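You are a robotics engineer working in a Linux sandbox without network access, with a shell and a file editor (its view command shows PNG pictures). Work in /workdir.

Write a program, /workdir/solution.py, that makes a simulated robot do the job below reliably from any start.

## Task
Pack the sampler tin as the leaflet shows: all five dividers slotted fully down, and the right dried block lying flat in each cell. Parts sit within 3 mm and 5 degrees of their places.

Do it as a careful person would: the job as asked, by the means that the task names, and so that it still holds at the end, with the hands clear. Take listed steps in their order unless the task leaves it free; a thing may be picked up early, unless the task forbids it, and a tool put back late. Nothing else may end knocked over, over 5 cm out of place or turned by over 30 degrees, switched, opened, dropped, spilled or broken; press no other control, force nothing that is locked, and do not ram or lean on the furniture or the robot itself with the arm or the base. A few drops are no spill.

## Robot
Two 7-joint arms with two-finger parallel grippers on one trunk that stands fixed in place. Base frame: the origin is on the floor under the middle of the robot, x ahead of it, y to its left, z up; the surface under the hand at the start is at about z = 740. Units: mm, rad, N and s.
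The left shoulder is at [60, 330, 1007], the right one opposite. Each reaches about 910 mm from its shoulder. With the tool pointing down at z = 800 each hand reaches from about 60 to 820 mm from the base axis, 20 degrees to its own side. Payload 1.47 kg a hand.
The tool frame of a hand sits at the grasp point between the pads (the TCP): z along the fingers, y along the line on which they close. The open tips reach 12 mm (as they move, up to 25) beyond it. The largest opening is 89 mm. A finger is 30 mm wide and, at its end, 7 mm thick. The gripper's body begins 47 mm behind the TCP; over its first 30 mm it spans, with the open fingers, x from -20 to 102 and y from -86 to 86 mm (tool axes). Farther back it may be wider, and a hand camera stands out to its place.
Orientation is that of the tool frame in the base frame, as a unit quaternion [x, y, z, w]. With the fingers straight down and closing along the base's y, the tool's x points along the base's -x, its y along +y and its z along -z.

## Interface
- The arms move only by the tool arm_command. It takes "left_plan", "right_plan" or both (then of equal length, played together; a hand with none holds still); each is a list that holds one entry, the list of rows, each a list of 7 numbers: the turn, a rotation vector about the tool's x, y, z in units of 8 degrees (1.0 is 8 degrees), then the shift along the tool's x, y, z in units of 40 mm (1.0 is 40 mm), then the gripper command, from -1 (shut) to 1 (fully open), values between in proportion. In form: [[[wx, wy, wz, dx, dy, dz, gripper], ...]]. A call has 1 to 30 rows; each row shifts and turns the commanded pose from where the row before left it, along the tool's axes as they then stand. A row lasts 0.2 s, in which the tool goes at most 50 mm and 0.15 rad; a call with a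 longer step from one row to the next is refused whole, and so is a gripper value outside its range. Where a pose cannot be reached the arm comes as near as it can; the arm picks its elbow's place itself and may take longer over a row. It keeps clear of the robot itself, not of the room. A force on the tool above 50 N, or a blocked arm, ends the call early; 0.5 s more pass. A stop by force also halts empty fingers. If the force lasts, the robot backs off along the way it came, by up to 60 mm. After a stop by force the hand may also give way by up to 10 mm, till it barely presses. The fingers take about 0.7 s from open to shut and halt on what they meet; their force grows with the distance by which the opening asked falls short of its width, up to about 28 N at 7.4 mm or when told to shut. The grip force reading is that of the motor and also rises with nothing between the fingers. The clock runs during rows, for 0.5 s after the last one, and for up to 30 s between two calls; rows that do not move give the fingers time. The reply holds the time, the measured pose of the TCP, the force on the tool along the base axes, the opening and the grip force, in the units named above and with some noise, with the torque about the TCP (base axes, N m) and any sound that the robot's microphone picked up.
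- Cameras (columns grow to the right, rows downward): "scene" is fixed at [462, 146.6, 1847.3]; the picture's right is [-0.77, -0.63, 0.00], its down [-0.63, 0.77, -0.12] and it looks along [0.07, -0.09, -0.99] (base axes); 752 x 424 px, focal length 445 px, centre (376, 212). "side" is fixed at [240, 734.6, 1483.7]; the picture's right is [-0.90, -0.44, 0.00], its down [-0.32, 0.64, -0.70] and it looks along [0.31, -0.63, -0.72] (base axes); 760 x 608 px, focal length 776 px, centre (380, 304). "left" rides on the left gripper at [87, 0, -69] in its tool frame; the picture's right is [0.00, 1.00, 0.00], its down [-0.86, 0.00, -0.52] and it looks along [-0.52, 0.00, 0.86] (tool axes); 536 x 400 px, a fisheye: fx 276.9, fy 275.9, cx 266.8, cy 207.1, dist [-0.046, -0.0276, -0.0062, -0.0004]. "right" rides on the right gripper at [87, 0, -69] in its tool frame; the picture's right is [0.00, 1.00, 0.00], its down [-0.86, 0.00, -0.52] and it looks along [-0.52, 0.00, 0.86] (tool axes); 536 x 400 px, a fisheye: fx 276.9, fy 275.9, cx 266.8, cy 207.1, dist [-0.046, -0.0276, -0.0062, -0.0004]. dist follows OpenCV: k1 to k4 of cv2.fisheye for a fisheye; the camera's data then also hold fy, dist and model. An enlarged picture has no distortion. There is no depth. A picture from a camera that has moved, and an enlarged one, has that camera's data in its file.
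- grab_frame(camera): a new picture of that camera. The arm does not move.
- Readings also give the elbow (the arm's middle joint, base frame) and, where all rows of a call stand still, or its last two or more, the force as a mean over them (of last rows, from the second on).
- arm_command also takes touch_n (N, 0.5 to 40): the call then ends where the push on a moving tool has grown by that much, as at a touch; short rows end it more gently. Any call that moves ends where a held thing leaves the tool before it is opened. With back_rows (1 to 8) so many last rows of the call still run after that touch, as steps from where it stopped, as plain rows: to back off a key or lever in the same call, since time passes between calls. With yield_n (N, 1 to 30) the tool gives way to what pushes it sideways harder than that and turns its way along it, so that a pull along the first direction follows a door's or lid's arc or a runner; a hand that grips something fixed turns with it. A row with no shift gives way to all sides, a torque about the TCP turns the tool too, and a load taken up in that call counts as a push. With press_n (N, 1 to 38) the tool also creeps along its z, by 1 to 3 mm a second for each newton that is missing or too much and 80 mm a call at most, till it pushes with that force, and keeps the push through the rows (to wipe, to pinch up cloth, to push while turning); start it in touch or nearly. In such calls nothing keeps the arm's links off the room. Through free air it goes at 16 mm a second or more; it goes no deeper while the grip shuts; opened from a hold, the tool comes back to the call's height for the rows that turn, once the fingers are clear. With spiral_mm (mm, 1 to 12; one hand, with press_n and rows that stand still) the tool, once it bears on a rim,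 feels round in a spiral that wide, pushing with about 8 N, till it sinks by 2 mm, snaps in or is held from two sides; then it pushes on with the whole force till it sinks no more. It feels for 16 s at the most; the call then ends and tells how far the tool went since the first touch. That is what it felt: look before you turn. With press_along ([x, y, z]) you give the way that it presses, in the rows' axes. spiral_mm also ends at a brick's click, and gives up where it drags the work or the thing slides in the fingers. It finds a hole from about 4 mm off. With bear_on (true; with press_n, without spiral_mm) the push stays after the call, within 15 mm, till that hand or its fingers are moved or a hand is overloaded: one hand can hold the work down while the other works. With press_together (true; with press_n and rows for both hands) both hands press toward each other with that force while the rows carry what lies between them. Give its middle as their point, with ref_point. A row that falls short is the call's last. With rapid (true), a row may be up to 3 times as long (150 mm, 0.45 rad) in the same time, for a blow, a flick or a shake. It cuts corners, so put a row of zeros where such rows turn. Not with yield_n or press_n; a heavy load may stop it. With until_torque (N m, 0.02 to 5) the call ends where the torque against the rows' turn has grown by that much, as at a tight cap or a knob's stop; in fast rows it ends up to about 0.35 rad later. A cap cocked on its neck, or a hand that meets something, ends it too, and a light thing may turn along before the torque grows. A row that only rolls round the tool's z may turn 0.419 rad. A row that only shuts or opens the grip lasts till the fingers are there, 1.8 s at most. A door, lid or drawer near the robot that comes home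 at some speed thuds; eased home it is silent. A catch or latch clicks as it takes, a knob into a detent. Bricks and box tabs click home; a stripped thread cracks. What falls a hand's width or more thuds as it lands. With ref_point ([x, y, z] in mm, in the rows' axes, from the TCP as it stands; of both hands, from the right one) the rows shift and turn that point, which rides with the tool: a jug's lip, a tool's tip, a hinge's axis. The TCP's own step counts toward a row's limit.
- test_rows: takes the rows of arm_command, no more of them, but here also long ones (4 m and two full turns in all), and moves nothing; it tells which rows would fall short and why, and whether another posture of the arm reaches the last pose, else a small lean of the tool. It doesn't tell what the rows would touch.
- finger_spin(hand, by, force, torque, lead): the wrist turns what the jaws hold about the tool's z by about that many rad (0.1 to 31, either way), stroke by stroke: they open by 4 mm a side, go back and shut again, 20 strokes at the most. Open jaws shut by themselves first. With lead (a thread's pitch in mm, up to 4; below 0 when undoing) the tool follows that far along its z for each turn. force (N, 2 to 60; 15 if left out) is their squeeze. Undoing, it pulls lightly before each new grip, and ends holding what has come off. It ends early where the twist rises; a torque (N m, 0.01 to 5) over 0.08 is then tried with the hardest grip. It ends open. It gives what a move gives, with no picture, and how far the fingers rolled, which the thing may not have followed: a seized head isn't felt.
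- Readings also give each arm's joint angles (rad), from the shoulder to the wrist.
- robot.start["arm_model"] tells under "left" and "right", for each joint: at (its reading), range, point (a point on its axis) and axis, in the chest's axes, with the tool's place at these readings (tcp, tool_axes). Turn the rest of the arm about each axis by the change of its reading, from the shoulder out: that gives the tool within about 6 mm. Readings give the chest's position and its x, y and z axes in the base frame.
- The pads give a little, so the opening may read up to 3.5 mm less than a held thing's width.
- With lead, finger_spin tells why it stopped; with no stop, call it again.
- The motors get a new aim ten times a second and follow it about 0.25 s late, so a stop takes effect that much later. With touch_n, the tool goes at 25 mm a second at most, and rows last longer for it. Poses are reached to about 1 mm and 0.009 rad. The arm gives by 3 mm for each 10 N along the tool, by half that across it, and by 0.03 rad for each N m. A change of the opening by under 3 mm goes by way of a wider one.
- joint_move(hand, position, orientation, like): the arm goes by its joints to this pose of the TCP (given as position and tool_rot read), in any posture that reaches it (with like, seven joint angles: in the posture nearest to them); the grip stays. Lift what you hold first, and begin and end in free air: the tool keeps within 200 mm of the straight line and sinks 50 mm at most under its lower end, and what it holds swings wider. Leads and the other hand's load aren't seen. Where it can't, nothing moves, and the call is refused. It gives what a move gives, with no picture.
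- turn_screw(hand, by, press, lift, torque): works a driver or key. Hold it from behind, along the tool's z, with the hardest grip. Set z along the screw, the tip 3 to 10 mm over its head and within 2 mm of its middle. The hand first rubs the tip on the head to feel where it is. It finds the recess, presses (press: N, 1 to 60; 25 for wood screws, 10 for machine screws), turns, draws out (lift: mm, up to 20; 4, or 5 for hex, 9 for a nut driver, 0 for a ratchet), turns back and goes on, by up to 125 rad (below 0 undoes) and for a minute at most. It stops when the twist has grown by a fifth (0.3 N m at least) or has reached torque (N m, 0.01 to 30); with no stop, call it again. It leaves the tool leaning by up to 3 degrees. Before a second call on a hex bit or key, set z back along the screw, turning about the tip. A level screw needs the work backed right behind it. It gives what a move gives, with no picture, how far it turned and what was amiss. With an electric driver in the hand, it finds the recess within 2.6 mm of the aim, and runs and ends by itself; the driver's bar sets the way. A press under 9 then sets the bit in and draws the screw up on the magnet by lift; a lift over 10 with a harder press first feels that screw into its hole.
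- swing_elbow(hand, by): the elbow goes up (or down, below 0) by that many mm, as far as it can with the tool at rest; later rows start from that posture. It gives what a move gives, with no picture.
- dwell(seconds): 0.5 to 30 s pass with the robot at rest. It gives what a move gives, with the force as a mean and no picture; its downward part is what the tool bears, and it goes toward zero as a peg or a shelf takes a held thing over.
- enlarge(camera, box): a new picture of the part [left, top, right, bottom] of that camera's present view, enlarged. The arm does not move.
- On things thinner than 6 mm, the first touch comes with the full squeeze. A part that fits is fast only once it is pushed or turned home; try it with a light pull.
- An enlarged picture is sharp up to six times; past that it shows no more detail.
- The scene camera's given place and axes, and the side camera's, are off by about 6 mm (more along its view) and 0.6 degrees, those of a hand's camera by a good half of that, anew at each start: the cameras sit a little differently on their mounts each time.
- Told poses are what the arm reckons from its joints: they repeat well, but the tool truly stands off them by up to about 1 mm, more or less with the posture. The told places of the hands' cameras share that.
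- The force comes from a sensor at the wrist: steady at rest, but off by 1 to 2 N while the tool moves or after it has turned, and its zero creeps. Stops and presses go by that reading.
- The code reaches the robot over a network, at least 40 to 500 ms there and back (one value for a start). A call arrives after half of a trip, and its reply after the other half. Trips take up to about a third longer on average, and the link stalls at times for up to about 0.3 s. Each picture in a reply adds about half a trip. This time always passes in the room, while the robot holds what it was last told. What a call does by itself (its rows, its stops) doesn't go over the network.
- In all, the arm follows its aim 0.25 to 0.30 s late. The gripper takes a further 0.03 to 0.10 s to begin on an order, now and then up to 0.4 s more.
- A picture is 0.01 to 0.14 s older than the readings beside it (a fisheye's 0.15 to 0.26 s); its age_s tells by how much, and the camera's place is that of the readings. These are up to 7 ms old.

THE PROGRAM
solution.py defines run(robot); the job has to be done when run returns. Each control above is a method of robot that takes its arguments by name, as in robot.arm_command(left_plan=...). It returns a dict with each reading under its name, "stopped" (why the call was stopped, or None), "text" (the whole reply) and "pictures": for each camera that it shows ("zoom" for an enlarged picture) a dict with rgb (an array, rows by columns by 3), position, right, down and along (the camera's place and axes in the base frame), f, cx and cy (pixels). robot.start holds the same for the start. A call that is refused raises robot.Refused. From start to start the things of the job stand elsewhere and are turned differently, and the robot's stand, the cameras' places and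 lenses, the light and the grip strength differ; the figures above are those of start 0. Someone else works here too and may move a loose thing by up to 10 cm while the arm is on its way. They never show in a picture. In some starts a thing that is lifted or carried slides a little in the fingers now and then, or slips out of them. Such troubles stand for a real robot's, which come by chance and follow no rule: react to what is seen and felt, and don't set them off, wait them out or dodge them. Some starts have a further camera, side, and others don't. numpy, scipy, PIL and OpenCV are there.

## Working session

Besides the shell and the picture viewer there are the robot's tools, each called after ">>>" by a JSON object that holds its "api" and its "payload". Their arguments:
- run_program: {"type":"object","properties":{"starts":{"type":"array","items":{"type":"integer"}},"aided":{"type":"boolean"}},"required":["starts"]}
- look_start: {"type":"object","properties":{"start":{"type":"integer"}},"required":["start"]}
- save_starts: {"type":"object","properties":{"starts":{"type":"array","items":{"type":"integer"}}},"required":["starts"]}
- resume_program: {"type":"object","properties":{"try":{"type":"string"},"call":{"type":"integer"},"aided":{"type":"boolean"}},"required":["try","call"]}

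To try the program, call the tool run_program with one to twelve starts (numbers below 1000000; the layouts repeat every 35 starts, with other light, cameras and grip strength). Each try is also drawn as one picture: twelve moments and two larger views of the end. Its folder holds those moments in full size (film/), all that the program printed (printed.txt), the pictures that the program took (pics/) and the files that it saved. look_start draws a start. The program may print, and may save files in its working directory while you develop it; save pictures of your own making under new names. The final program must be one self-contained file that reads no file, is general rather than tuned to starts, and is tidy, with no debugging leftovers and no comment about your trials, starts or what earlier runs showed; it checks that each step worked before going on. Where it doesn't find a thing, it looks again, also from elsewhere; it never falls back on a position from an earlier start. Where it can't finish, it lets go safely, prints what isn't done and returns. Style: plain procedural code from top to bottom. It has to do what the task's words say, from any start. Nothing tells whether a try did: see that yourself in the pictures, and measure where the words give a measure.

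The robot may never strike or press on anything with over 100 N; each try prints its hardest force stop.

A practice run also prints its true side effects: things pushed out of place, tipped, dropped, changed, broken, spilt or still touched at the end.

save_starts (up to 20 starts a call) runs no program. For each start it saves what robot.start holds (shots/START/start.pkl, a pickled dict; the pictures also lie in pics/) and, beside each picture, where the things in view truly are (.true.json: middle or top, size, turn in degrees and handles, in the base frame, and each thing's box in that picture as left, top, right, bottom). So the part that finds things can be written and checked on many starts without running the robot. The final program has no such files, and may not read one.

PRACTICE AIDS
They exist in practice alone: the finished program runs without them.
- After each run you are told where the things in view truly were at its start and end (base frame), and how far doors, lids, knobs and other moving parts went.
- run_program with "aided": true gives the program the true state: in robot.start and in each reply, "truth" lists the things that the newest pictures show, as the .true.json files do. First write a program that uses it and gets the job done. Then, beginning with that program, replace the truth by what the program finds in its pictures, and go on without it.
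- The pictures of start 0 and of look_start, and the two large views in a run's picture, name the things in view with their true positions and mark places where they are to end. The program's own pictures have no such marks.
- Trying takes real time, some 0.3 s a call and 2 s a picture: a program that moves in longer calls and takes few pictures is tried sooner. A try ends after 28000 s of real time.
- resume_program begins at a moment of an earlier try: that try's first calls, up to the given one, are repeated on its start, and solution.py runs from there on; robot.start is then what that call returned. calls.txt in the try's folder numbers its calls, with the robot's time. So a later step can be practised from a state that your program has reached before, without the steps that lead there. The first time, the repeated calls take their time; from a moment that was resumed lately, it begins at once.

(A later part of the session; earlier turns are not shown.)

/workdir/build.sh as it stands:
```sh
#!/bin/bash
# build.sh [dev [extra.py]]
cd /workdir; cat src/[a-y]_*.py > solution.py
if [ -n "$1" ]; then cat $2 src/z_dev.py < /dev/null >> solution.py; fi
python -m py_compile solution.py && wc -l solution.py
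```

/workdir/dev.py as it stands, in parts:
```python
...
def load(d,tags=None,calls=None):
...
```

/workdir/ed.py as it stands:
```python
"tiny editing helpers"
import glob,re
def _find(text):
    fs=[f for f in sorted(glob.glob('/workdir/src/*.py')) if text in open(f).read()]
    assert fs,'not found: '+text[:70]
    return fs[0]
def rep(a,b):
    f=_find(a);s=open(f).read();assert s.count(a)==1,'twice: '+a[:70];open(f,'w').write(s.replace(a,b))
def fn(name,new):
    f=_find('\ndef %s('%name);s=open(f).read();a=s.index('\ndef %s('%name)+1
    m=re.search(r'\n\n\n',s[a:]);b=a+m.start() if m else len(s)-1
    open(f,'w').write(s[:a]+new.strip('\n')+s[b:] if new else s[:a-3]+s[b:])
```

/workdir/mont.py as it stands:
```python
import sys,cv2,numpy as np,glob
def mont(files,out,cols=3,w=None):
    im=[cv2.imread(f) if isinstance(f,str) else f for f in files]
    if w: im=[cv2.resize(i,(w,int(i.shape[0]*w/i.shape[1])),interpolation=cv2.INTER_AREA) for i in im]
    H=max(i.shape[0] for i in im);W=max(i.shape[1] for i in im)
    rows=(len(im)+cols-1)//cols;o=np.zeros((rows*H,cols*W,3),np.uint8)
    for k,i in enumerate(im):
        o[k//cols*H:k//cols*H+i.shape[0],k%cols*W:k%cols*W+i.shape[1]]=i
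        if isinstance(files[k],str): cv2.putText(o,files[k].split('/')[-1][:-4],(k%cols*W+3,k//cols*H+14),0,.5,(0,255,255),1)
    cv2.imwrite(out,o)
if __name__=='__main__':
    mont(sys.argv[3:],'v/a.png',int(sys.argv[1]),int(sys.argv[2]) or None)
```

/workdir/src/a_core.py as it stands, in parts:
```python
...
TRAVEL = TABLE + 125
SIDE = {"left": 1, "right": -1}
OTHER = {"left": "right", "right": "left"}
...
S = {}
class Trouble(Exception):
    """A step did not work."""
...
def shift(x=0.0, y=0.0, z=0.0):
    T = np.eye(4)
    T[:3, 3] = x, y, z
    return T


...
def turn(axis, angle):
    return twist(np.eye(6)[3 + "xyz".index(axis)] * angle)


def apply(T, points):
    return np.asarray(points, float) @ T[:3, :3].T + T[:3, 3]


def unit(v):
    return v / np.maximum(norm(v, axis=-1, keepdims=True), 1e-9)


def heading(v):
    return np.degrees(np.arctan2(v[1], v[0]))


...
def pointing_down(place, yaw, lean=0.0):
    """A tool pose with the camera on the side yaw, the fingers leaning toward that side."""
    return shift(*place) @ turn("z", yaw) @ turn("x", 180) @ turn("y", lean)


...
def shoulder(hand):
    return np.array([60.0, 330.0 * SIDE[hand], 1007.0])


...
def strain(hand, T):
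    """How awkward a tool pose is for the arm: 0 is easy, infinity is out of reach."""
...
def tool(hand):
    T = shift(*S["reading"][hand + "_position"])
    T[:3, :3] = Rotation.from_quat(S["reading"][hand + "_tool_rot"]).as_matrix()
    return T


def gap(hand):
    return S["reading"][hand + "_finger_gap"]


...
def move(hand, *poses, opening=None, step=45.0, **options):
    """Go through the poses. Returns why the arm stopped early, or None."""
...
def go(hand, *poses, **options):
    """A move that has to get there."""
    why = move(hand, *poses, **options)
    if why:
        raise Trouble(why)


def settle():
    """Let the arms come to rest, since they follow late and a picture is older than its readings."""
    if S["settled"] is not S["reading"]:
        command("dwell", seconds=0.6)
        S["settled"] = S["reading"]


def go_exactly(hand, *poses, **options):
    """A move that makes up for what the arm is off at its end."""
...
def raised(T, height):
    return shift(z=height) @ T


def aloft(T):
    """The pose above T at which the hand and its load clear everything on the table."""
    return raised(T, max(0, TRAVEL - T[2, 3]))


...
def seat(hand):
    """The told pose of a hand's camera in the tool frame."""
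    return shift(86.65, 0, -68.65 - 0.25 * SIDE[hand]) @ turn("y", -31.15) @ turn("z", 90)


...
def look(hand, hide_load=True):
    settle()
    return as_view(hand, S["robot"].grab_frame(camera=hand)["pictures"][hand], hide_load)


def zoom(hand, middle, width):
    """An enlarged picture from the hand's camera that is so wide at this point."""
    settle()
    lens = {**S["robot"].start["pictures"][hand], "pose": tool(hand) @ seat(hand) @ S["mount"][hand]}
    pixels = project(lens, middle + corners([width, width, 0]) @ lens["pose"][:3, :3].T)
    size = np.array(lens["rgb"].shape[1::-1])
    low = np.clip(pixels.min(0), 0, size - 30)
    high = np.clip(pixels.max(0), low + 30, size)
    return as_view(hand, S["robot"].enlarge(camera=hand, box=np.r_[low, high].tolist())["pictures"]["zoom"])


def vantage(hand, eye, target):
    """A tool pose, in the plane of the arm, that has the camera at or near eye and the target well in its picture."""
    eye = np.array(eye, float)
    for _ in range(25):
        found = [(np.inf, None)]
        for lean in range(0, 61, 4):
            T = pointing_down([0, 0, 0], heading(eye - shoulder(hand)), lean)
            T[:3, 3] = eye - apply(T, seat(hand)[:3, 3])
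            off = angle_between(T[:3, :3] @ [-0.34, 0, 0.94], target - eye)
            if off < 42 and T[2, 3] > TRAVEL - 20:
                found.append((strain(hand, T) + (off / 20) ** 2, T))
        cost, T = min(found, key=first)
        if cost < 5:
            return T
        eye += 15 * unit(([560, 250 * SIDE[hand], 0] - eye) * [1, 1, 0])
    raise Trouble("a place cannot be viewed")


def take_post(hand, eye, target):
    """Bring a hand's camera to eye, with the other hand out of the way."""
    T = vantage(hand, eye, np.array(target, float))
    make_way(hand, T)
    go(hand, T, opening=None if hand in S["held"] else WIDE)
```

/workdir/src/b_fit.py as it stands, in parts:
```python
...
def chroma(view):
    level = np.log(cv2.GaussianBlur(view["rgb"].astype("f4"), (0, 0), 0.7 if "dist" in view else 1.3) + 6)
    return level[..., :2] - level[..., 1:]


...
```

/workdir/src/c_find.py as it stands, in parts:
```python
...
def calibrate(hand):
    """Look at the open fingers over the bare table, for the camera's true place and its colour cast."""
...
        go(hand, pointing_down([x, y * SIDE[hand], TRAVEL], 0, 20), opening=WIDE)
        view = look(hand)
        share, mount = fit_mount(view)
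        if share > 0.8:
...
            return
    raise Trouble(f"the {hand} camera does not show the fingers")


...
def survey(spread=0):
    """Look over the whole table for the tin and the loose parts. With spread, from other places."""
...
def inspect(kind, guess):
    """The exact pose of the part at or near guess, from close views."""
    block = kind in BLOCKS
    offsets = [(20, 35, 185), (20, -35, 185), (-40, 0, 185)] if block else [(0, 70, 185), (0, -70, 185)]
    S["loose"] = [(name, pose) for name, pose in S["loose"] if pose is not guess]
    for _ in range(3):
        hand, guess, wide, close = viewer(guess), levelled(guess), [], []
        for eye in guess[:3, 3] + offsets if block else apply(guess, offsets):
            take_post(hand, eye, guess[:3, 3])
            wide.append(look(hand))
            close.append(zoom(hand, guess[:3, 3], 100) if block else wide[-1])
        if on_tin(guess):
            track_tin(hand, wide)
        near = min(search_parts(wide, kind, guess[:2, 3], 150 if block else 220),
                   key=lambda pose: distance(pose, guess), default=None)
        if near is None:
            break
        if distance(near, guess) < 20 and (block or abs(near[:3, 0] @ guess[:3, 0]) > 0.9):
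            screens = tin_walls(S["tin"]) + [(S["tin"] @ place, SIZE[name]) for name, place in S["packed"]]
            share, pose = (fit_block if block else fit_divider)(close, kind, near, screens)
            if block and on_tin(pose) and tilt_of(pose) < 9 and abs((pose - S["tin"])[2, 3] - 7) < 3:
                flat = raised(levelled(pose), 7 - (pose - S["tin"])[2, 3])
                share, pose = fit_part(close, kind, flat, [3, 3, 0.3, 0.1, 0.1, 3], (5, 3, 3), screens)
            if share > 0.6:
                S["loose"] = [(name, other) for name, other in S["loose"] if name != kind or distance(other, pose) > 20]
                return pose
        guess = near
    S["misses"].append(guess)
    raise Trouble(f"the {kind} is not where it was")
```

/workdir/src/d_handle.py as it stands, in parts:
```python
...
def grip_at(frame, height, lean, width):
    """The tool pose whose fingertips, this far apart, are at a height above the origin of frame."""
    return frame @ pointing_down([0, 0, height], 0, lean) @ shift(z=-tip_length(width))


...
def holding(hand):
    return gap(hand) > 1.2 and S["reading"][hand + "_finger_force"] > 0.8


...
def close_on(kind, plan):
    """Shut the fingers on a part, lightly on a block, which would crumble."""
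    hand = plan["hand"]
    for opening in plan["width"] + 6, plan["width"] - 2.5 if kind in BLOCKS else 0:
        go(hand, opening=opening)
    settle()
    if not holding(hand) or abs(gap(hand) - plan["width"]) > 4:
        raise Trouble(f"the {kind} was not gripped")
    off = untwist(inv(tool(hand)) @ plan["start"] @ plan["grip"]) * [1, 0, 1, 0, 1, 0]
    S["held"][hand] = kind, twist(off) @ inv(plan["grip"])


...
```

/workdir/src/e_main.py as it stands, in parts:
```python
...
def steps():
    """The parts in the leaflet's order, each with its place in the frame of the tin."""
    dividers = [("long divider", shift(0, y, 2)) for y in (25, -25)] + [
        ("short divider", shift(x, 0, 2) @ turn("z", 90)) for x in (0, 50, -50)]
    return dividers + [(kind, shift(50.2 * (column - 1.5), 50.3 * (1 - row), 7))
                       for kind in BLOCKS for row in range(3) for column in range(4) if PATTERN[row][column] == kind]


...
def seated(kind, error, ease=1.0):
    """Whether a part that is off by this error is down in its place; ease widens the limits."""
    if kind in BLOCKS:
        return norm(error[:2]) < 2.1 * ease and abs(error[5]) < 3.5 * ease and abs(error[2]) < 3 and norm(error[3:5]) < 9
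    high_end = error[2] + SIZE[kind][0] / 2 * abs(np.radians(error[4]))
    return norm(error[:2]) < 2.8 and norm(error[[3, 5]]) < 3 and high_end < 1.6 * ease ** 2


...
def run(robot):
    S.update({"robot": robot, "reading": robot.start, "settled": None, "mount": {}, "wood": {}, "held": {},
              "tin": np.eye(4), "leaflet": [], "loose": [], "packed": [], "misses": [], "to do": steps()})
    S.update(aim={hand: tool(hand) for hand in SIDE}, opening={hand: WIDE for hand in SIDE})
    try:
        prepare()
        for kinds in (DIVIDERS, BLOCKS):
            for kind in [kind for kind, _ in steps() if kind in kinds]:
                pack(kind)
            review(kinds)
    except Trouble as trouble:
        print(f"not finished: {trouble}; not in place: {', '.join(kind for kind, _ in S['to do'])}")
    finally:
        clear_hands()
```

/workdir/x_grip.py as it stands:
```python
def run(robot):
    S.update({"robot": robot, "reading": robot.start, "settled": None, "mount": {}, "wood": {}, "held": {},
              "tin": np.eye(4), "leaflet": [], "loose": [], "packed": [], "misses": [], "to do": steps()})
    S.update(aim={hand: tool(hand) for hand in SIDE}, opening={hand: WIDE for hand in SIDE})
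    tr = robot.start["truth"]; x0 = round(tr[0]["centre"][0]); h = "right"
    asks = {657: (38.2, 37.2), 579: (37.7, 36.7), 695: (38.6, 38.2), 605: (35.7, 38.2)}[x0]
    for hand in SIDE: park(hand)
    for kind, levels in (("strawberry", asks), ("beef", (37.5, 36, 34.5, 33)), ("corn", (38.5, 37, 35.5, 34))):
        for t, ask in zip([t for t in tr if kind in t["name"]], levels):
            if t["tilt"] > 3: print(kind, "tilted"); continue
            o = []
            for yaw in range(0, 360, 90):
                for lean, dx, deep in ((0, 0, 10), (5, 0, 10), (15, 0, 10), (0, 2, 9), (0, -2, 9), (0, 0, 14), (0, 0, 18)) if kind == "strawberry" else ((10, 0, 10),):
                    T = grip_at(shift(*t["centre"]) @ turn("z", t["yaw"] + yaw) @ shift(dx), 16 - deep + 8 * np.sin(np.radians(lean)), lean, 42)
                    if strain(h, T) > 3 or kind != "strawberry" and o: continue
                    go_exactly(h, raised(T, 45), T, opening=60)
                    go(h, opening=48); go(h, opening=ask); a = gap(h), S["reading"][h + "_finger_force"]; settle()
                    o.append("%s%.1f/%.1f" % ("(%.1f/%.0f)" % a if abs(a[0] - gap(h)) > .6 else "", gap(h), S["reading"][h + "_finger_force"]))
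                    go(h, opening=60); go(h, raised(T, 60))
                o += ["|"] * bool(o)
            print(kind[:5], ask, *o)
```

>>> {"api": "run_program", "payload": {"starts": [1,18,19,2], "aided": true}}

```text
start 1: the program crashed; ended at 91 s after 71 calls; force stops 1, the hardest at 50 N; side effects: tin block3 is still touched; picture: runs/013_start1/film.png
truly, at the start (base frame, mm): sampler tin middle [657.0, 58.0, 758.0], turned 179.0 degrees; long divider middle [596.0, 336.0, 758.0], turned -85.0 degrees; long divider middle [641.0, 340.0, 758.0], turned -85.0 degrees; short divider middle [686.0, 344.0, 758.0], turned -85.0 degrees; short divider middle [731.0, 348.0, 758.0], turned -85.0 degrees; short divider middle [775.0, 352.0, 758.0], turned -85.0 degrees; dried beef block middle [612.0, -117.0, 771.0], turned -88.0 degrees; dried beef block middle [612.0, -189.0, 771.0], turned -89.0 degrees; dried beef block middle [612.0, -261.0, 771.0], turned -93.0 degrees; dried beef block middle [628.0, -383.0, 763.0], turned 93.0 degrees; dried strawberry block middle [686.0, -117.0, 771.0], turned -91.0 degrees; dried strawberry block middle [686.0, -189.0, 771.0], turned -90.0 degrees; dried corn block middle [686.0, -261.0, 771.0], turned -86.0 degrees; dried corn block middle [686.0, -333.0, 771.0], turned -93.0 degrees; dried corn block middle [760.0, -117.0, 771.0], turned -93.0 degrees; dried corn block middle [760.0, -189.0, 771.0], turned -93.0 degrees
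truly, at the end (base frame, mm): sampler tin middle [657.0, 58.0, 758.0], turned 179.0 degrees; long divider middle [596.0, 336.0, 758.0], turned -85.0 degrees; long divider middle [641.0, 340.0, 758.0], turned -85.0 degrees; short divider middle [686.0, 344.0, 758.0], turned -85.0 degrees; short divider middle [731.0, 348.0, 758.0], turned -85.0 degrees; short divider middle [775.0, 352.0, 758.0], turned -85.0 degrees; dried beef block middle [612.0, -117.0, 771.0], turned -88.0 degrees; dried beef block middle [612.0, -189.0, 771.0], turned -89.0 degrees; dried beef block middle [612.0, -261.0, 771.0], turned -93.0 degrees; dried beef block middle [628.0, -383.0, 763.0], turned 93.0 degrees; dried strawberry block middle [683.0, -147.0, 771.0], turned -123.0 degrees; dried strawberry block middle [686.0, -196.0, 771.0], turned -88.0 degrees; dried corn block middle [686.0, -261.0, 771.0], turned -86.0 degrees; dried corn block middle [686.0, -333.0, 771.0], turned -93.0 degrees; dried corn block middle [760.0, -117.0, 771.0], turned -93.0 degrees; dried corn block middle [760.0, -189.0, 771.0], turned -93.0 degrees
Traceback (most recent call last):
  File "solution.py", line 1274, in run
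    try: _run(robot)
         ~~~~^^^^^^^
  File "solution.py", line 1206, in run
    go_exactly(h, raised(T, 45), T, opening=60)
    ~~~~~~~~~~^^^^^^^^^^^^^^^^^^^^^^^^^^^^^^^^^
  File "solution.py", line 258, in go_exactly
    go(hand, *poses, **options)
    ~~^^^^^^^^^^^^^^^^^^^^^^^^^
  File "solution.py", line 246, in go
    raise Trouble(why)
<run_path>.Trouble: stopped in row 12 (right hand): the force on the tool passed its limit at 50 N (the readings are from after the stop); the commanded pose is now the measured one

start 18: the program ran to its end; ended at 490 s after 394 calls; force stops 0; side effects: none; picture: runs/013_start18/film.png
truly, at the start (base frame, mm): sampler tin middle [579.0, 76.0, 758.0], turned -5.0 degrees; long divider middle [553.0, 330.0, 758.0], turned -64.0 degrees; long divider middle [593.0, 350.0, 758.0], turned -64.0 degrees; short divider middle [634.0, 370.0, 758.0], turned -64.0 degrees; short divider middle [674.0, 390.0, 758.0], turned -64.0 degrees; short divider middle [715.0, 409.0, 758.0], turned -64.0 degrees; dried beef block middle [567.0, -65.0, 765.0], turned 95.0 degrees; dried beef block middle [556.0, -196.0, 771.0], turned -85.0 degrees; dried beef block middle [561.0, -267.0, 771.0], turned -90.0 degrees; dried beef block middle [565.0, -339.0, 771.0], turned -85.0 degrees; dried strawberry block middle [626.0, -119.0, 771.0], turned -88.0 degrees; dried strawberry block middle [630.0, -191.0, 771.0], turned -87.0 degrees; dried corn block middle [634.0, -263.0, 771.0], turned -83.0 degrees; dried corn block middle [639.0, -335.0, 771.0], turned -90.0 degrees; dried corn block middle [699.0, -115.0, 771.0], turned -89.0 degrees; dried corn block middle [704.0, -186.0, 771.0], turned -90.0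 degrees
truly, at the end (base frame, mm): sampler tin middle [579.0, 76.0, 758.0], turned -5.0 degrees; long divider middle [553.0, 330.0, 758.0], turned -64.0 degrees; long divider middle [593.0, 350.0, 758.0], turned -64.0 degrees; short divider middle [634.0, 370.0, 758.0], turned -64.0 degrees; short divider middle [674.0, 390.0, 758.0], turned -64.0 degrees; short divider middle [715.0, 409.0, 758.0], turned -64.0 degrees; dried beef block middle [567.0, -65.0, 765.0], turned 95.0 degrees; dried beef block middle [557.0, -195.0, 771.0], turned -85.0 degrees; dried beef block middle [562.0, -268.0, 771.0], turned -90.0 degrees; dried beef block middle [566.0, -339.0, 771.0], turned -85.0 degrees; dried strawberry block middle [626.0, -118.0, 771.0], turned -88.0 degrees; dried strawberry block middle [631.0, -191.0, 771.0], turned -87.0 degrees; dried corn block middle [635.0, -263.0, 771.0], turned -83.0 degrees; dried corn block middle [640.0, -335.0, 771.0], turned -90.0 degrees; dried corn block middle [699.0, -115.0, 771.0], turned -89.0 degrees; dried corn block middle [704.0, -187.0, 771.0], turned -91.0 degrees

start 19: the program ran to its end; ended at 587 s after 423 calls; force stops 0; side effects: none; picture: runs/013_start19/film.png
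truly, at the start (base frame, mm): sampler tin middle [695.0, 59.0, 758.0], turned -170.0 degrees; long divider middle [596.0, 285.0, 758.0], turned -90.0 degrees; long divider middle [641.0, 285.0, 758.0], turned -90.0 degrees; short divider middle [686.0, 285.0, 758.0], turned -90.0 degrees; short divider middle [731.0, 285.0, 758.0], turned -90.0 degrees; short divider middle [776.0, 285.0, 758.0], turned -90.0 degrees; dried beef block middle [607.0, -160.0, 771.0], turned -97.0 degrees; dried beef block middle [597.0, -232.0, 771.0], turned -97.0 degrees; dried beef block middle [586.0, -303.0, 771.0], turned -102.0 degrees; dried beef block middle [575.0, -374.0, 771.0], turned -97.0 degrees; dried strawberry block middle [681.0, -171.0, 771.0], turned -100.0 degrees; dried strawberry block middle [670.0, -243.0, 771.0], turned -99.0 degrees; dried corn block middle [659.0, -314.0, 771.0], turned -95.0 degrees; dried corn block middle [643.0, -400.0, 771.0], turned 117.0 degrees; dried corn block middle [754.0, -182.0, 771.0], turned -101.0 degrees; dried corn block middle [743.0, -254.0, 771.0], turned -102.0 degrees
truly, at the end (base frame, mm): sampler tin middle [695.0, 59.0, 758.0], turned -170.0 degrees; long divider middle [596.0, 285.0, 758.0], turned -90.0 degrees; long divider middle [641.0, 285.0, 758.0], turned -90.0 degrees; short divider middle [686.0, 285.0, 758.0], turned -90.0 degrees; short divider middle [731.0, 285.0, 758.0], turned -90.0 degrees; short divider middle [776.0, 285.0, 758.0], turned -90.0 degrees; dried beef block middle [606.0, -161.0, 771.0], turned -97.0 degrees; dried beef block middle [597.0, -232.0, 771.0], turned -97.0 degrees; dried beef block middle [586.0, -303.0, 771.0], turned -102.0 degrees; dried beef block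 middle [574.0, -375.0, 771.0], turned -97.0 degrees; dried strawberry block middle [681.0, -170.0, 771.0], turned -100.0 degrees; dried strawberry block middle [670.0, -242.0, 771.0], turned -99.0 degrees; dried corn block middle [659.0, -314.0, 771.0], turned -95.0 degrees; dried corn block middle [643.0, -400.0, 771.0], turned 117.0 degrees; dried corn block middle [754.0, -181.0, 771.0], turned -100.0 degrees; dried corn block middle [743.0, -254.0, 771.0], turned -102.0 degrees

start 2: the program ran to its end; ended at 491 s after 375 calls; force stops 0; side effects: none; picture: runs/013_start2/film.png
truly, at the start (base frame, mm): sampler tin middle [605.0, -22.0, 758.0], turned -88.0 degrees; long divider middle [550.0, 232.0, 758.0], turned -89.0 degrees; long divider middle [594.0, 233.0, 758.0], turned -89.0 degrees; short divider middle [639.0, 235.0, 758.0], turned -89.0 degrees; short divider middle [684.0, 236.0, 758.0], turned -89.0 degrees; short divider middle [729.0, 237.0, 758.0], turned -89.0 degrees; dried beef block middle [554.0, -172.0, 763.0], turned 97.0 degrees; dried beef block middle [559.0, -296.0, 771.0], turned -81.0 degrees; dried beef block middle [568.0, -367.0, 771.0], turned -86.0 degrees; dried beef block middle [579.0, -470.0, 771.0], turned -107.0 degrees; dried strawberry block middle [623.0, -215.0, 771.0], turned -84.0 degrees; dried strawberry block middle [632.0, -287.0, 771.0], turned -83.0 degrees; dried corn block middle [641.0, -358.0, 771.0], turned -79.0 degrees; dried corn block middle [651.0, -429.0, 771.0], turned -86.0 degrees; dried corn block middle [696.0, -206.0, 771.0], turned -85.0 degrees; dried corn block middle [706.0, -277.0, 771.0], turned -86.0 degrees
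truly, at the end (base frame, mm): sampler tin middle [605.0, -22.0, 758.0], turned -88.0 degrees; long divider middle [550.0, 232.0, 758.0], turned -89.0 degrees; long divider middle [594.0, 233.0, 758.0], turned -89.0 degrees; short divider middle [639.0, 235.0, 758.0], turned -89.0 degrees; short divider middle [684.0, 236.0, 758.0], turned -89.0 degrees; short divider middle [729.0, 237.0, 758.0], turned -89.0 degrees; dried beef block middle [554.0, -172.0, 763.0], turned 97.0 degrees; dried beef block middle [559.0, -296.0, 771.0], turned -81.0 degrees; dried beef block middle [568.0, -368.0, 771.0], turned -86.0 degrees; dried beef block middle [579.0, -469.0, 771.0], turned -107.0 degrees; dried strawberry block middle [622.0, -214.0, 771.0], turned -84.0 degrees; dried strawberry block middle [632.0, -287.0, 771.0], turned -83.0 degrees; dried corn block middle [641.0, -358.0, 771.0], turned -79.0 degrees; dried corn block middle [651.0, -429.0, 771.0], turned -86.0 degrees; dried corn block middle [695.0, -206.0, 771.0], turned -85.0 degrees; dried corn block middle [705.0, -277.0, 771.0], turned -86.0 degrees
```

```bash
cd /workdir && for s in 1 18 19 2; do echo == $s; cut -c1-260 runs/013_start$s/log.txt | head -14 | tr '\n' ';'; echo; done
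```

```text
== 1
      ! 71  stopped in row 12 (right hand): the force on the tool passed (806.0, -1.1);Traceback (most recent call last):;  File "solution.py", line 1274, in run;    try: _run(robot);         ~~~~^^^^^^^;  File "solution.py", line 1206, in run;    go_exactly(h, raised(T, 45), T, opening=60);    ~~~~~~~~~~^^^^^^^^^^^^^^^^^^^^^^^^^^^^^^^^^;  File "solution.py", line 258, in go_exactly;    go(hand, *poses, **options);    ~~^^^^^^^^^^^^^^^^^^^^^^^^^;  File "solution.py", line 246, in go;    raise Trouble(why);<run_path>.Trouble: stopped in row 12 (right hand): the force on the tool passed its limit at 50 N (the readings are from after the stop); the commanded pose is now the measured one;
== 18
straw 37.7 39.5/8.1 39.5/8.3 (39.1/5)39.9/6.6 39.9/6.3 39.5/6.3 39.5/5.9 39.9/6.0 | 39.9/6.0 39.5/7.5 39.5/6.5 39.5/6.7 39.5/6.1 39.9/5.6 39.9/5.3 | 39.5/6.9 39.5/5.8 39.9/6.0 39.5/6.8 39.5/5.5 39.9/5.6 39.5/7.1 | |;straw 36.7 39.1/9.9 39.1/9.7 39.1/9.5 39.1/9.2 39.1/9.8 39.1/10.0 39.1/9.4 | 39.1/9.6 39.1/9.3 39.1/9.4 39.1/9.5 39.1/9.1 39.1/9.5 39.1/9.4 | 39.1/9.5 39.1/9.2 39.1/9.3 39.1/9.6 39.1/8.8 39.1/9.4 39.1/9.7 | |;beef tilted;beef 36 39.9/14.7 | | | |;beef 34.5 39.9/16.1 | | | |;beef 33 39.1/26.7 | | | |;corn 38.5 42.2/10.6 | | | |;corn 37 42.2/18.8 | | | |;corn 35.5 42.2/21.8 | | | |;corn 34 42.6/27.6 | | | |;
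== 19
straw 38.6 40.3/3.7 40.0/4.9 40.3/4.1 40.0/4.9 40.3/4.1 40.3/4.7 40.3/3.3 | 40.0/4.3 40.3/3.5 40.0/4.7 40.3/3.1 40.0/4.8 40.3/3.4 40.0/4.1 | 40.3/3.4 40.0/4.9 40.3/3.3 40.0/4.4 40.3/3.4 40.0/5.0 40.3/3.7 | |;straw 38.2 40.0/4.6 40.0/5.3 40.0/5.3 40.0/5.7 40.3/4.0 40.0/5.1 40.0/5.1 | 40.0/5.1 40.3/4.0 40.0/5.2 40.0/5.1 40.0/5.2 40.0/4.8 40.3/3.9 | 40.0/4.9 40.0/4.9 40.0/5.1 40.3/3.9 40.0/4.9 40.0/5.4 40.0/5.2 | |;beef 37.5 40.3/7.5 | | | |;beef 36 40.3/10.7 | | | |;beef 34.5 40.0/15.7 | | | |;beef 33 39.7/16.6 | | | |;corn 38.5 42.0/10.1 | | | |;corn 37 42.0/13.1 | | | |;corn 35.5 42.0/16.4 | | |;corn 34 42.0/22.0 | | | |;
== 2
straw 35.7 38.9/11.1 39.2/9.9 39.2/10.1 39.2/10.5 39.2/9.9 39.2/10.5 39.2/10.2 | 39.2/10.8 39.2/9.4 39.2/10.2 39.2/9.8 39.2/10.4 39.2/10.0 39.2/10.0 | 39.2/10.6 39.2/10.2 39.2/10.2 39.2/10.2 39.2/10.4 39.2/10.5 39.2/9.9 | |;straw 38.2 40.0/4.9 40.0/4.8 40.0/4.6 40.5/4.6 40.0/5.5 40.0/4.9 40.0/4.6 | 40.0/4.5 40.0/5.1 40.0/4.6 40.5/5.1 40.0/4.9 40.0/4.7 40.0/5.5 | 40.0/4.7 40.0/4.8 40.0/5.7 40.0/5.6 40.0/4.7 40.0/4.7 40.0/5.1 | |;beef tilted;beef 36 40.0/12.3 | | | |;beef 34.5 40.0/13.7 | | | |;beef 33 39.7/21.7 | | | |;corn 38.5 42.1/11.3 | | | |;corn 37 42.1/15.4 | | | |;corn 35.5 42.1/22.1 | | | |;corn 34 42.1/22.8 | | | |;
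```

```bash
cd /workdir && python - <<'E'
from ed import *
rep('plan["width"] - 2.5 if','plan["width"] - 4 if')
rep('_finger_force"] > 0.8','_finger_force"] > 1.2')
rep('lens = {**S["robot"].start["pictures"][hand], "pose"','lens = {**S["lens"][hand], "pose"')
rep('''            S["mount"][hand], S["wood"][hand] = mount, np.median(chroma(view)[265:335, 170:360], axis=(0, 1))
''','''            S["lens"][hand], S["mount"][hand] = view, mount
            S["wood"][hand] = np.median(chroma(view)[265:335, 170:360], axis=(0, 1))
''')
rep('''    for x, y in ((500, 330), (470, 390), (470, 240)):
''','''    S["mount"][hand] = np.eye(4)
    for x, y in ((500, 330), (470, 390), (470, 240)):
''')
rep('"settled": None, "mount": {},','"settled": None, "lens": {}, "mount": {},')
rep("abs(error[2]) < 3 and norm","-6 < error[2] < 3 and norm")
rep("abs((pose - S[\"tin\"])[2, 3] - 7) < 3:","1 < (pose - S[\"tin\"])[2, 3] < 10:")
fn('vantage','''
def vantage(hand, eye, target):
    """A tool pose, in the plane of the arm, that has the camera at or near eye and the target well in its picture."""
    eye = np.array(eye, float)
    for _ in range(40):
        found = [(np.inf, None)]
        for lean in range(-12, 61, 4):
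            T = pointing_down([0, 0, 0], heading(eye - shoulder(hand)), lean)
            T[:3, 3] = eye - apply(T, seat(hand)[:3, 3])
            aside, down, _ = np.degrees(np.arcsin(unit(apply(inv(T @ seat(hand)), target))))
            if abs(aside) < 35 and -27 < down < 22 and T[2, 3] > TRAVEL - 20:
                found.append((strain(hand, T) + ((down + 11) / 20) ** 2, T))
        cost, T = min(found, key=first)
        if cost < 3.5:
            return T
        outward = (eye - shoulder(hand)) * [1, 1, 0]
        if norm(outward) < 550:
            eye += 6 * unit(outward) + [0, 0, 6]
        else:
            eye += 12 * unit(-outward) + [0, 0, 2]
    raise Trouble("a place cannot be viewed")
''')
rep("[(0, 70, 185), (0, -70, 185)]","[(0, y, 195) for y in (80, 0, -80)]")
E
cat > mkres.py <<'E'
"mkres.py RUN CALL [extra.py]: dev build that restores the state at that call"
import sys,pickle,base64,os,numpy as np
L=pickle.load(open(sys.argv[1]+'/log.pkl','rb'));c=int(sys.argv[2])
st=dict([r['state'] for n,k,r,t in L[:c+1] if 'state' in r][-1]);st['to do']=st.pop('todo')
st['lens']={h:{k:v for k,v in r['pictures'][h].items() if k!='rgb'} for n,_,r,t in L[:60] for h in('left','right') if h in r['pictures']}
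open('x_res.py','w').write('''

def prepare():
    import pickle, base64
    S.update(pickle.loads(base64.b64decode(%r)))
    for h in SIDE: S["opening"][h] = gap(h)
    if not globals().get("NOSURVEY"): survey()
'''%base64.b64encode(pickle.dumps(st))+(open(sys.argv[3]).read() if len(sys.argv)>3 else ''))
os.system('./build.sh dev x_res.py')
E
python - <<'E'
from ed import *
rep('''for kind in [kind for kind, _ in steps() if kind in kinds]:''','''for kind in [kind for kind, _ in S["to do"] if kind in kinds]:''')
E
cat > x_flat.py <<'E'
NOSURVEY = True
def pack(kind, guess=None):
    h = "left"
    def where():
        take_post(h, (720, 420, 960), (720, 420, 755)); look(h)
        t = max([t for t in S["robot"].truth if "short" in t["name"]], key=lambda t: t["tilt"])
        return t
    for mode in ("raise", "stay", "press", "light", "stay", "press", "raise", "light"):
      o = []
      for off, roll in ((-42, 0), (42, 0), (0, 1), (0, -1)):
        t = where()
        P = shift(*t["centre"]) @ turn("z", t["yaw"] % 180) @ shift(off) @ turn("x", roll)
        T = grip_at(P, -1, 0, 22)
        go_exactly(h, aloft(T), raised(T, 12), opening=32)
        move(h, raised(T, -4), step=1, touch_n=3)
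        z = tool(h)[2, 3]
        if mode == "raise": go(h, raised(S["aim"][h], 1))
        if mode == "press":
            move(h, *[S["aim"][h]] * 3, press_n=6); S["aim"][h] = tool(h)
            move(h, *[S["aim"][h]] * 4, press_n=6, opening=0); S["aim"][h] = tool(h)
        else: move(h, opening=18 if mode == "light" else 0)
        settle(); a = gap(h), S["reading"][h + "_contact_force"][2]
        move(h, raised(T, 15), step=5); settle()
        o.append("[z%.1f/%d %.1f f%.0f > %.1f]" % (z, t["centre"][2], *a, gap(h)))
        move(h, raised(T, 1), step=3, touch_n=4); move(h, opening=32); move(h, aloft(T))
      print(mode, *o)
    raise Trouble("end")
E
python mkres.py runs/012_start48 286 x_flat.py
```

```text
1293 solution.py
```

>>> {"api": "resume_program", "payload": {"try": "012_start48", "call": 286, "aided": true}}

```text
start 48: the program ran to its end; ended at 693 s after 161 calls; force stops 0; side effects: none; picture: runs/014_start48/film.png
truly, at the start (base frame, mm): sampler tin middle [616.0, 165.0, 758.0], turned -90.0 degrees; long divider middle [541.0, 426.0, 758.0], turned -89.0 degrees; long divider middle [586.0, 427.0, 758.0], turned -89.0 degrees; short divider middle [631.0, 428.0, 758.0], turned -89.0 degrees; short divider middle [676.0, 429.0, 758.0], turned -89.0 degrees; short divider middle [721.0, 430.0, 758.0], turned -89.0 degrees; dried beef block middle [552.0, -29.0, 771.0], turned -80.0 degrees; dried beef block middle [562.0, -100.0, 771.0], turned -80.0 degrees; dried beef block middle [573.0, -171.0, 771.0], turned -85.0 degrees; dried beef block middle [583.0, -242.0, 771.0], turned -80.0 degrees; dried strawberry block middle [628.0, -3.0, 771.0], turned -146.0 degrees; dried strawberry block middle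 [636.0, -89.0, 771.0], turned -82.0 degrees; dried corn block middle [646.0, -161.0, 771.0], turned -78.0 degrees; dried corn block middle [658.0, -248.0, 771.0], turned -169.0 degrees; dried corn block middle [699.0, -8.0, 771.0], turned -84.0 degrees; dried corn block middle [709.0, -79.0, 771.0], turned -85.0 degrees
truly, at the end (base frame, mm): sampler tin middle [621.0, 165.0, 758.0], turned -91.0 degrees; long divider middle [596.0, 165.0, 760.0], turned 89.0 degrees; long divider middle [646.0, 165.0, 760.0], turned 89.0 degrees; short divider middle [621.0, 165.0, 760.0], turned 179.0 degrees; short divider middle [622.0, 215.0, 760.0], turned -180.0 degrees; short divider middle [773.0, 422.0, 741.0], turned -96.0 degrees; dried beef block middle [552.0, -29.0, 771.0], turned -80.0 degrees; dried beef block middle [562.0, -100.0, 771.0], turned -80.0 degrees; dried beef block middle [573.0, -171.0, 771.0], turned -85.0 degrees; dried beef block middle [583.0, -242.0, 771.0], turned -80.0 degrees; dried strawberry block middle [628.0, -3.0, 771.0], turned -146.0 degrees; dried strawberry block middle [636.0, -89.0, 771.0], turned -82.0 degrees; dried corn block middle [646.0, -161.0, 771.0], turned -78.0 degrees; dried corn block middle [658.0, -248.0, 771.0], turned -169.0 degrees; dried corn block middle [699.0, -8.0, 771.0], turned -84.0 degrees; dried corn block middle [709.0, -79.0, 771.0], turned -85.0 degrees
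```

```bash
cd /workdir && ls -d runs/014*; grep -v "force on the tool ch" runs/014*/log.txt | cut -c1-200 | head -30
```

```text
runs/014_start48
raise [z779.9/756 21.8 f0 > 21.8] [z779.8/756 21.8 f0 > 21.8] [z779.7/756 21.8 f0 > 21.8] [z780.2/756 0.0 f3 > 0.0]
stay [z779.8/741 0.0 f-0 > 0.0] [z765.2/741 21.8 f1 > 21.8] [z771.8/741 0.0 f-0 > 0.0] [z765.4/741 21.8 f1 > 21.8]
   !! 155  left hand out of reach, a row 12 (row 12: the arm is stretched; short by 9.0 mm and 0.087 rad)
not finished: left hand out of reach, approached as far as the arm can; not in place: short divider, beef, beef, beef, beef, pea, pea, corn, corn, corn, corn, strawberry, strawberry
```

```bash
cd /workdir && cat > x_flat.py <<'E'
NOSURVEY = True
def pack(kind, guess=None):
    h = "left"; at = [720, 420]
    def where():
        take_post(h, (*at, 960), (*at, 755)); look(h)
        return max([t for t in S["robot"].truth if "short" in t["name"]], key=lambda t: t["tilt"])
    for mode in ("first", "raise", "stay", "deep", "press", "light"):
      o = []
      for off, roll, pitch in ((-42, 0, 0), (0, 1.2, 0), (0, -1.2, 0), (0, 2.5, 0), (0, -2.5, 0), (42, 0, 2))[:1 if mode == "first" else 9]:
        t = where()
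        P = shift(*t["centre"]) @ turn("z", (t["yaw"] + (mode != "first") * 90) % 180 - (mode != "first") * 90) @ shift(off) @ turn("x", roll) @ turn("y", pitch)
        T = grip_at(P, -1, 0, 22)
        go_exactly(h, aloft(T), raised(T, 12), opening=32)
        move(h, raised(T, -4), step=1, touch_n=3)
        z = tool(h)[2, 3]
        if mode == "raise": go(h, raised(S["aim"][h], 1))
        if mode == "deep": go(h, raised(S["aim"][h], -2))
        if mode == "press":
            move(h, *[S["aim"][h]] * 3, press_n=6); S["aim"][h] = tool(h)
            move(h, *[S["aim"][h]] * 4, press_n=6, opening=0); S["aim"][h] = tool(h)
        else: move(h, opening=17.5 if mode == "light" else 0)
        settle(); a = gap(h), S["reading"][h + "_contact_force"][2]
        move(h, raised(T, 15), step=5); settle()
        o.append("[z%.1f %.1f f%.0f > %.1f]" % (z, *a, gap(h)))
        if mode == "first":
            at = [450, 130]; go(h, aloft(T)); T = grip_at(shift(400, 130, 741) @ turn("z", 60), -1, 0, 22); go(h, aloft(T), raised(T, 15))
        move(h, raised(T, 1), step=3, touch_n=4); move(h, opening=32); move(h, aloft(T))
      print(mode, *o)
    raise Trouble("end")
E
python mkres.py runs/012_start48 286 x_flat.py
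```

```text
1295 solution.py
```

>>> {"api": "resume_program", "payload": {"try": "012_start48", "call": 286, "aided": true}}

```text
start 48: the program ran to its end; ended at 1172 s after 451 calls; force stops 0; side effects: none; picture: runs/015_start48/film.png
truly, at the start (base frame, mm): sampler tin middle [616.0, 165.0, 758.0], turned -90.0 degrees; long divider middle [541.0, 426.0, 758.0], turned -89.0 degrees; long divider middle [586.0, 427.0, 758.0], turned -89.0 degrees; short divider middle [631.0, 428.0, 758.0], turned -89.0 degrees; short divider middle [676.0, 429.0, 758.0], turned -89.0 degrees; short divider middle [721.0, 430.0, 758.0], turned -89.0 degrees; dried beef block middle [552.0, -29.0, 771.0], turned -80.0 degrees; dried beef block middle [562.0, -100.0, 771.0], turned -80.0 degrees; dried beef block middle [573.0, -171.0, 771.0], turned -85.0 degrees; dried beef block middle [583.0, -242.0, 771.0], turned -80.0 degrees; dried strawberry block middle [628.0, -3.0, 771.0], turned -146.0 degrees; dried strawberry block middle [636.0, -89.0, 771.0], turned -82.0 degrees; dried corn block middle [646.0, -161.0, 771.0], turned -78.0 degrees; dried corn block middle [658.0, -248.0, 771.0], turned -169.0 degrees; dried corn block middle [699.0, -8.0, 771.0], turned -84.0 degrees; dried corn block middle [709.0, -79.0, 771.0], turned -85.0 degrees
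truly, at the end (base frame, mm): sampler tin middle [622.0, 165.0, 758.0], turned -91.0 degrees; long divider middle [597.0, 165.0, 760.0], turned 89.0 degrees; long divider middle [647.0, 165.0, 760.0], turned 89.0 degrees; short divider middle [622.0, 165.0, 760.0], turned 179.0 degrees; short divider middle [623.0, 215.0, 760.0], turned -180.0 degrees; short divider middle [488.0, 140.0, 744.0], turned -109.0 degrees; dried beef block middle [552.0, -29.0, 771.0], turned -80.0 degrees; dried beef block middle [562.0, -100.0, 771.0], turned -80.0 degrees; dried beef block middle [573.0, -171.0, 771.0], turned -85.0 degrees; dried beef block middle [583.0, -242.0, 771.0], turned -80.0 degrees; dried strawberry block middle [628.0, -3.0, 771.0], turned -146.0 degrees; dried strawberry block middle [636.0, -89.0, 771.0], turned -82.0 degrees; dried corn block middle [646.0, -161.0, 771.0], turned -78.0 degrees; dried corn block middle [658.0, -248.0, 771.0], turned -169.0 degrees; dried corn block middle [699.0, -8.0, 771.0], turned -84.0 degrees; dried corn block middle [709.0, -79.0, 771.0], turned -85.0 degrees
```

```bash
cd /workdir && grep -v "force on the tool ch" runs/015*/log.txt | cut -c1-200 | head -30
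```

```text
first [z779.8 21.8 f2 > 21.8]
      ! 27  stopped in row 3 (left hand): the held thing left the tool;  (770.8, 0.3)
      ! 41  stopped in row 3 (left hand): the held thing left the tool;  (770.6, 0.5)
      ! 55  stopped in row 3 (left hand): the held thing left the tool;  (769.6, 0.0)
raise [z765.3 0.0 f3 > 0.0] [z765.4 0.0 f3 > 0.0] [z765.5 0.0 f2 > 0.0] [z765.8 0.0 f2 > 0.0] [z765.9 0.0 f2 > 0.0] [z765.5 21.8 f0 > 21.8]
      ! 153  stopped in row 3 (left hand): the held thing left the tool;  (770.6, 0.2)
      ! 166  stopped in row 3 (left hand): the held thing left the tool;  (770.7, 0.7)
      ! 179  stopped in row 3 (left hand): the held thing left the tool;  (771.0, 0.6)
stay [z764.9 21.8 f2 > 21.8] [z765.1 21.8 f3 > 21.8] [z765.3 21.8 f2 > 21.8] [z765.8 0.0 f4 > 0.0] [z766.0 0.0 f4 > 0.0] [z765.5 0.0 f5 > 0.0]
      ! 239  stopped in row 3 (left hand): the held thing left the tool;  (768.0, -0.3)
      ! 253  stopped in row 4 (left hand): the held thing left the tool;  (768.8, 0.5)
      ! 269  stopped in row 4 (left hand): the held thing left the tool;  (769.9, 0.0)
deep [z765.1 21.8 f5 > 21.8] [z765.3 21.8 f4 > 21.8] [z765.4 21.8 f6 > 21.8] [z766.0 0.0 f6 > 0.0] [z765.8 0.0 f8 > 0.0] [z765.6 21.8 f4 > 0.0]
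      ! 327  stopped in row 3 (left hand): the held thing left the tool;  (767.7, 0.0)
      ! 341  stopped in row 3 (left hand): the held thing left the tool;  (767.6, 0.0)
      ! 357  stopped in row 3 (left hand): the held thing left the tool;  (769.6, 0.3)
press [z765.0 21.8 f8 > 21.8] [z765.4 21.8 f6 > 21.8] [z765.4 21.8 f5 > 21.8] [z765.8 0.0 f6 > 0.0] [z765.9 0.0 f5 > 0.0] [z765.5 0.0 f5 > 0.8]
light [z765.0 21.8 f2 > 21.8] [z765.5 21.8 f0 > 21.8] [z765.4 21.8 f-0 > 21.8] [z765.8 21.8 f0 > 21.8] [z766.1 21.8 f-0 > 21.8] [z770.4 21.1 f3 > 21.1]
not finished: end; not in place: short divider, beef, beef, beef, beef, pea, pea, corn, corn, corn, corn, strawberry, strawberry
```

```bash
cd /workdir && cat > t10.py <<'E'
from dev import *
for d in sys.argv[1:]:
    L=pickle.load(open(d+'/log.pkl','rb'));o=[]
    for i,(n,k,r,t) in enumerate(L):
        if 'left_position' not in r: continue
        S['reading']=r
        for h in SIDE:
            if h+'_plan' in k and abs(r[OTHER[h]+'_position'][2]-990)<3:
                T=tool(h);q=np.array(r[OTHER[h]+'_position'])
                o.append((round(norm((apply(T,[0,0,-247])-q)[:2])),round(norm((T[:3,3]-q)[:2])),t[:5],'HIT' if 'other arm' in r['text'] or 'its limit' in r['text'] else ''))
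    print(d[5:],sorted(set(x for x in o if not x[3]))[:3],sorted(set(x for x in o if x[3]))[-3:])
E
python t10.py runs/012_start{7,11,48,15} runs/011_start48 | cut -c1-250
```

```text
012_start7 [(84, 129, 'pick_', ''), (86, 128, 'let_g', ''), (98, 114, 'pick_', '')] [(125, 124, 'pick_', 'HIT'), (125, 134, 'pick_', 'HIT'), (128, 132, 'let_g', 'HIT')]
012_start11 [(117, 167, 'let_g', ''), (117, 168, 'pick_', ''), (119, 143, 'let_g', '')] [(119, 144, 'pick_', 'HIT'), (120, 145, 'pick_', 'HIT')]
012_start48 [(235, 230, 'inspe', ''), (245, 239, 'inspe', ''), (263, 223, 'inspe', '')] []
012_start15 [(319, 317, 'align', ''), (320, 317, 'align', ''), (321, 318, 'align', '')] []
011_start48 [(115, 232, 'pick_', ''), (116, 224, 'let_g', ''), (116, 232, 'pick_', '')] []
```

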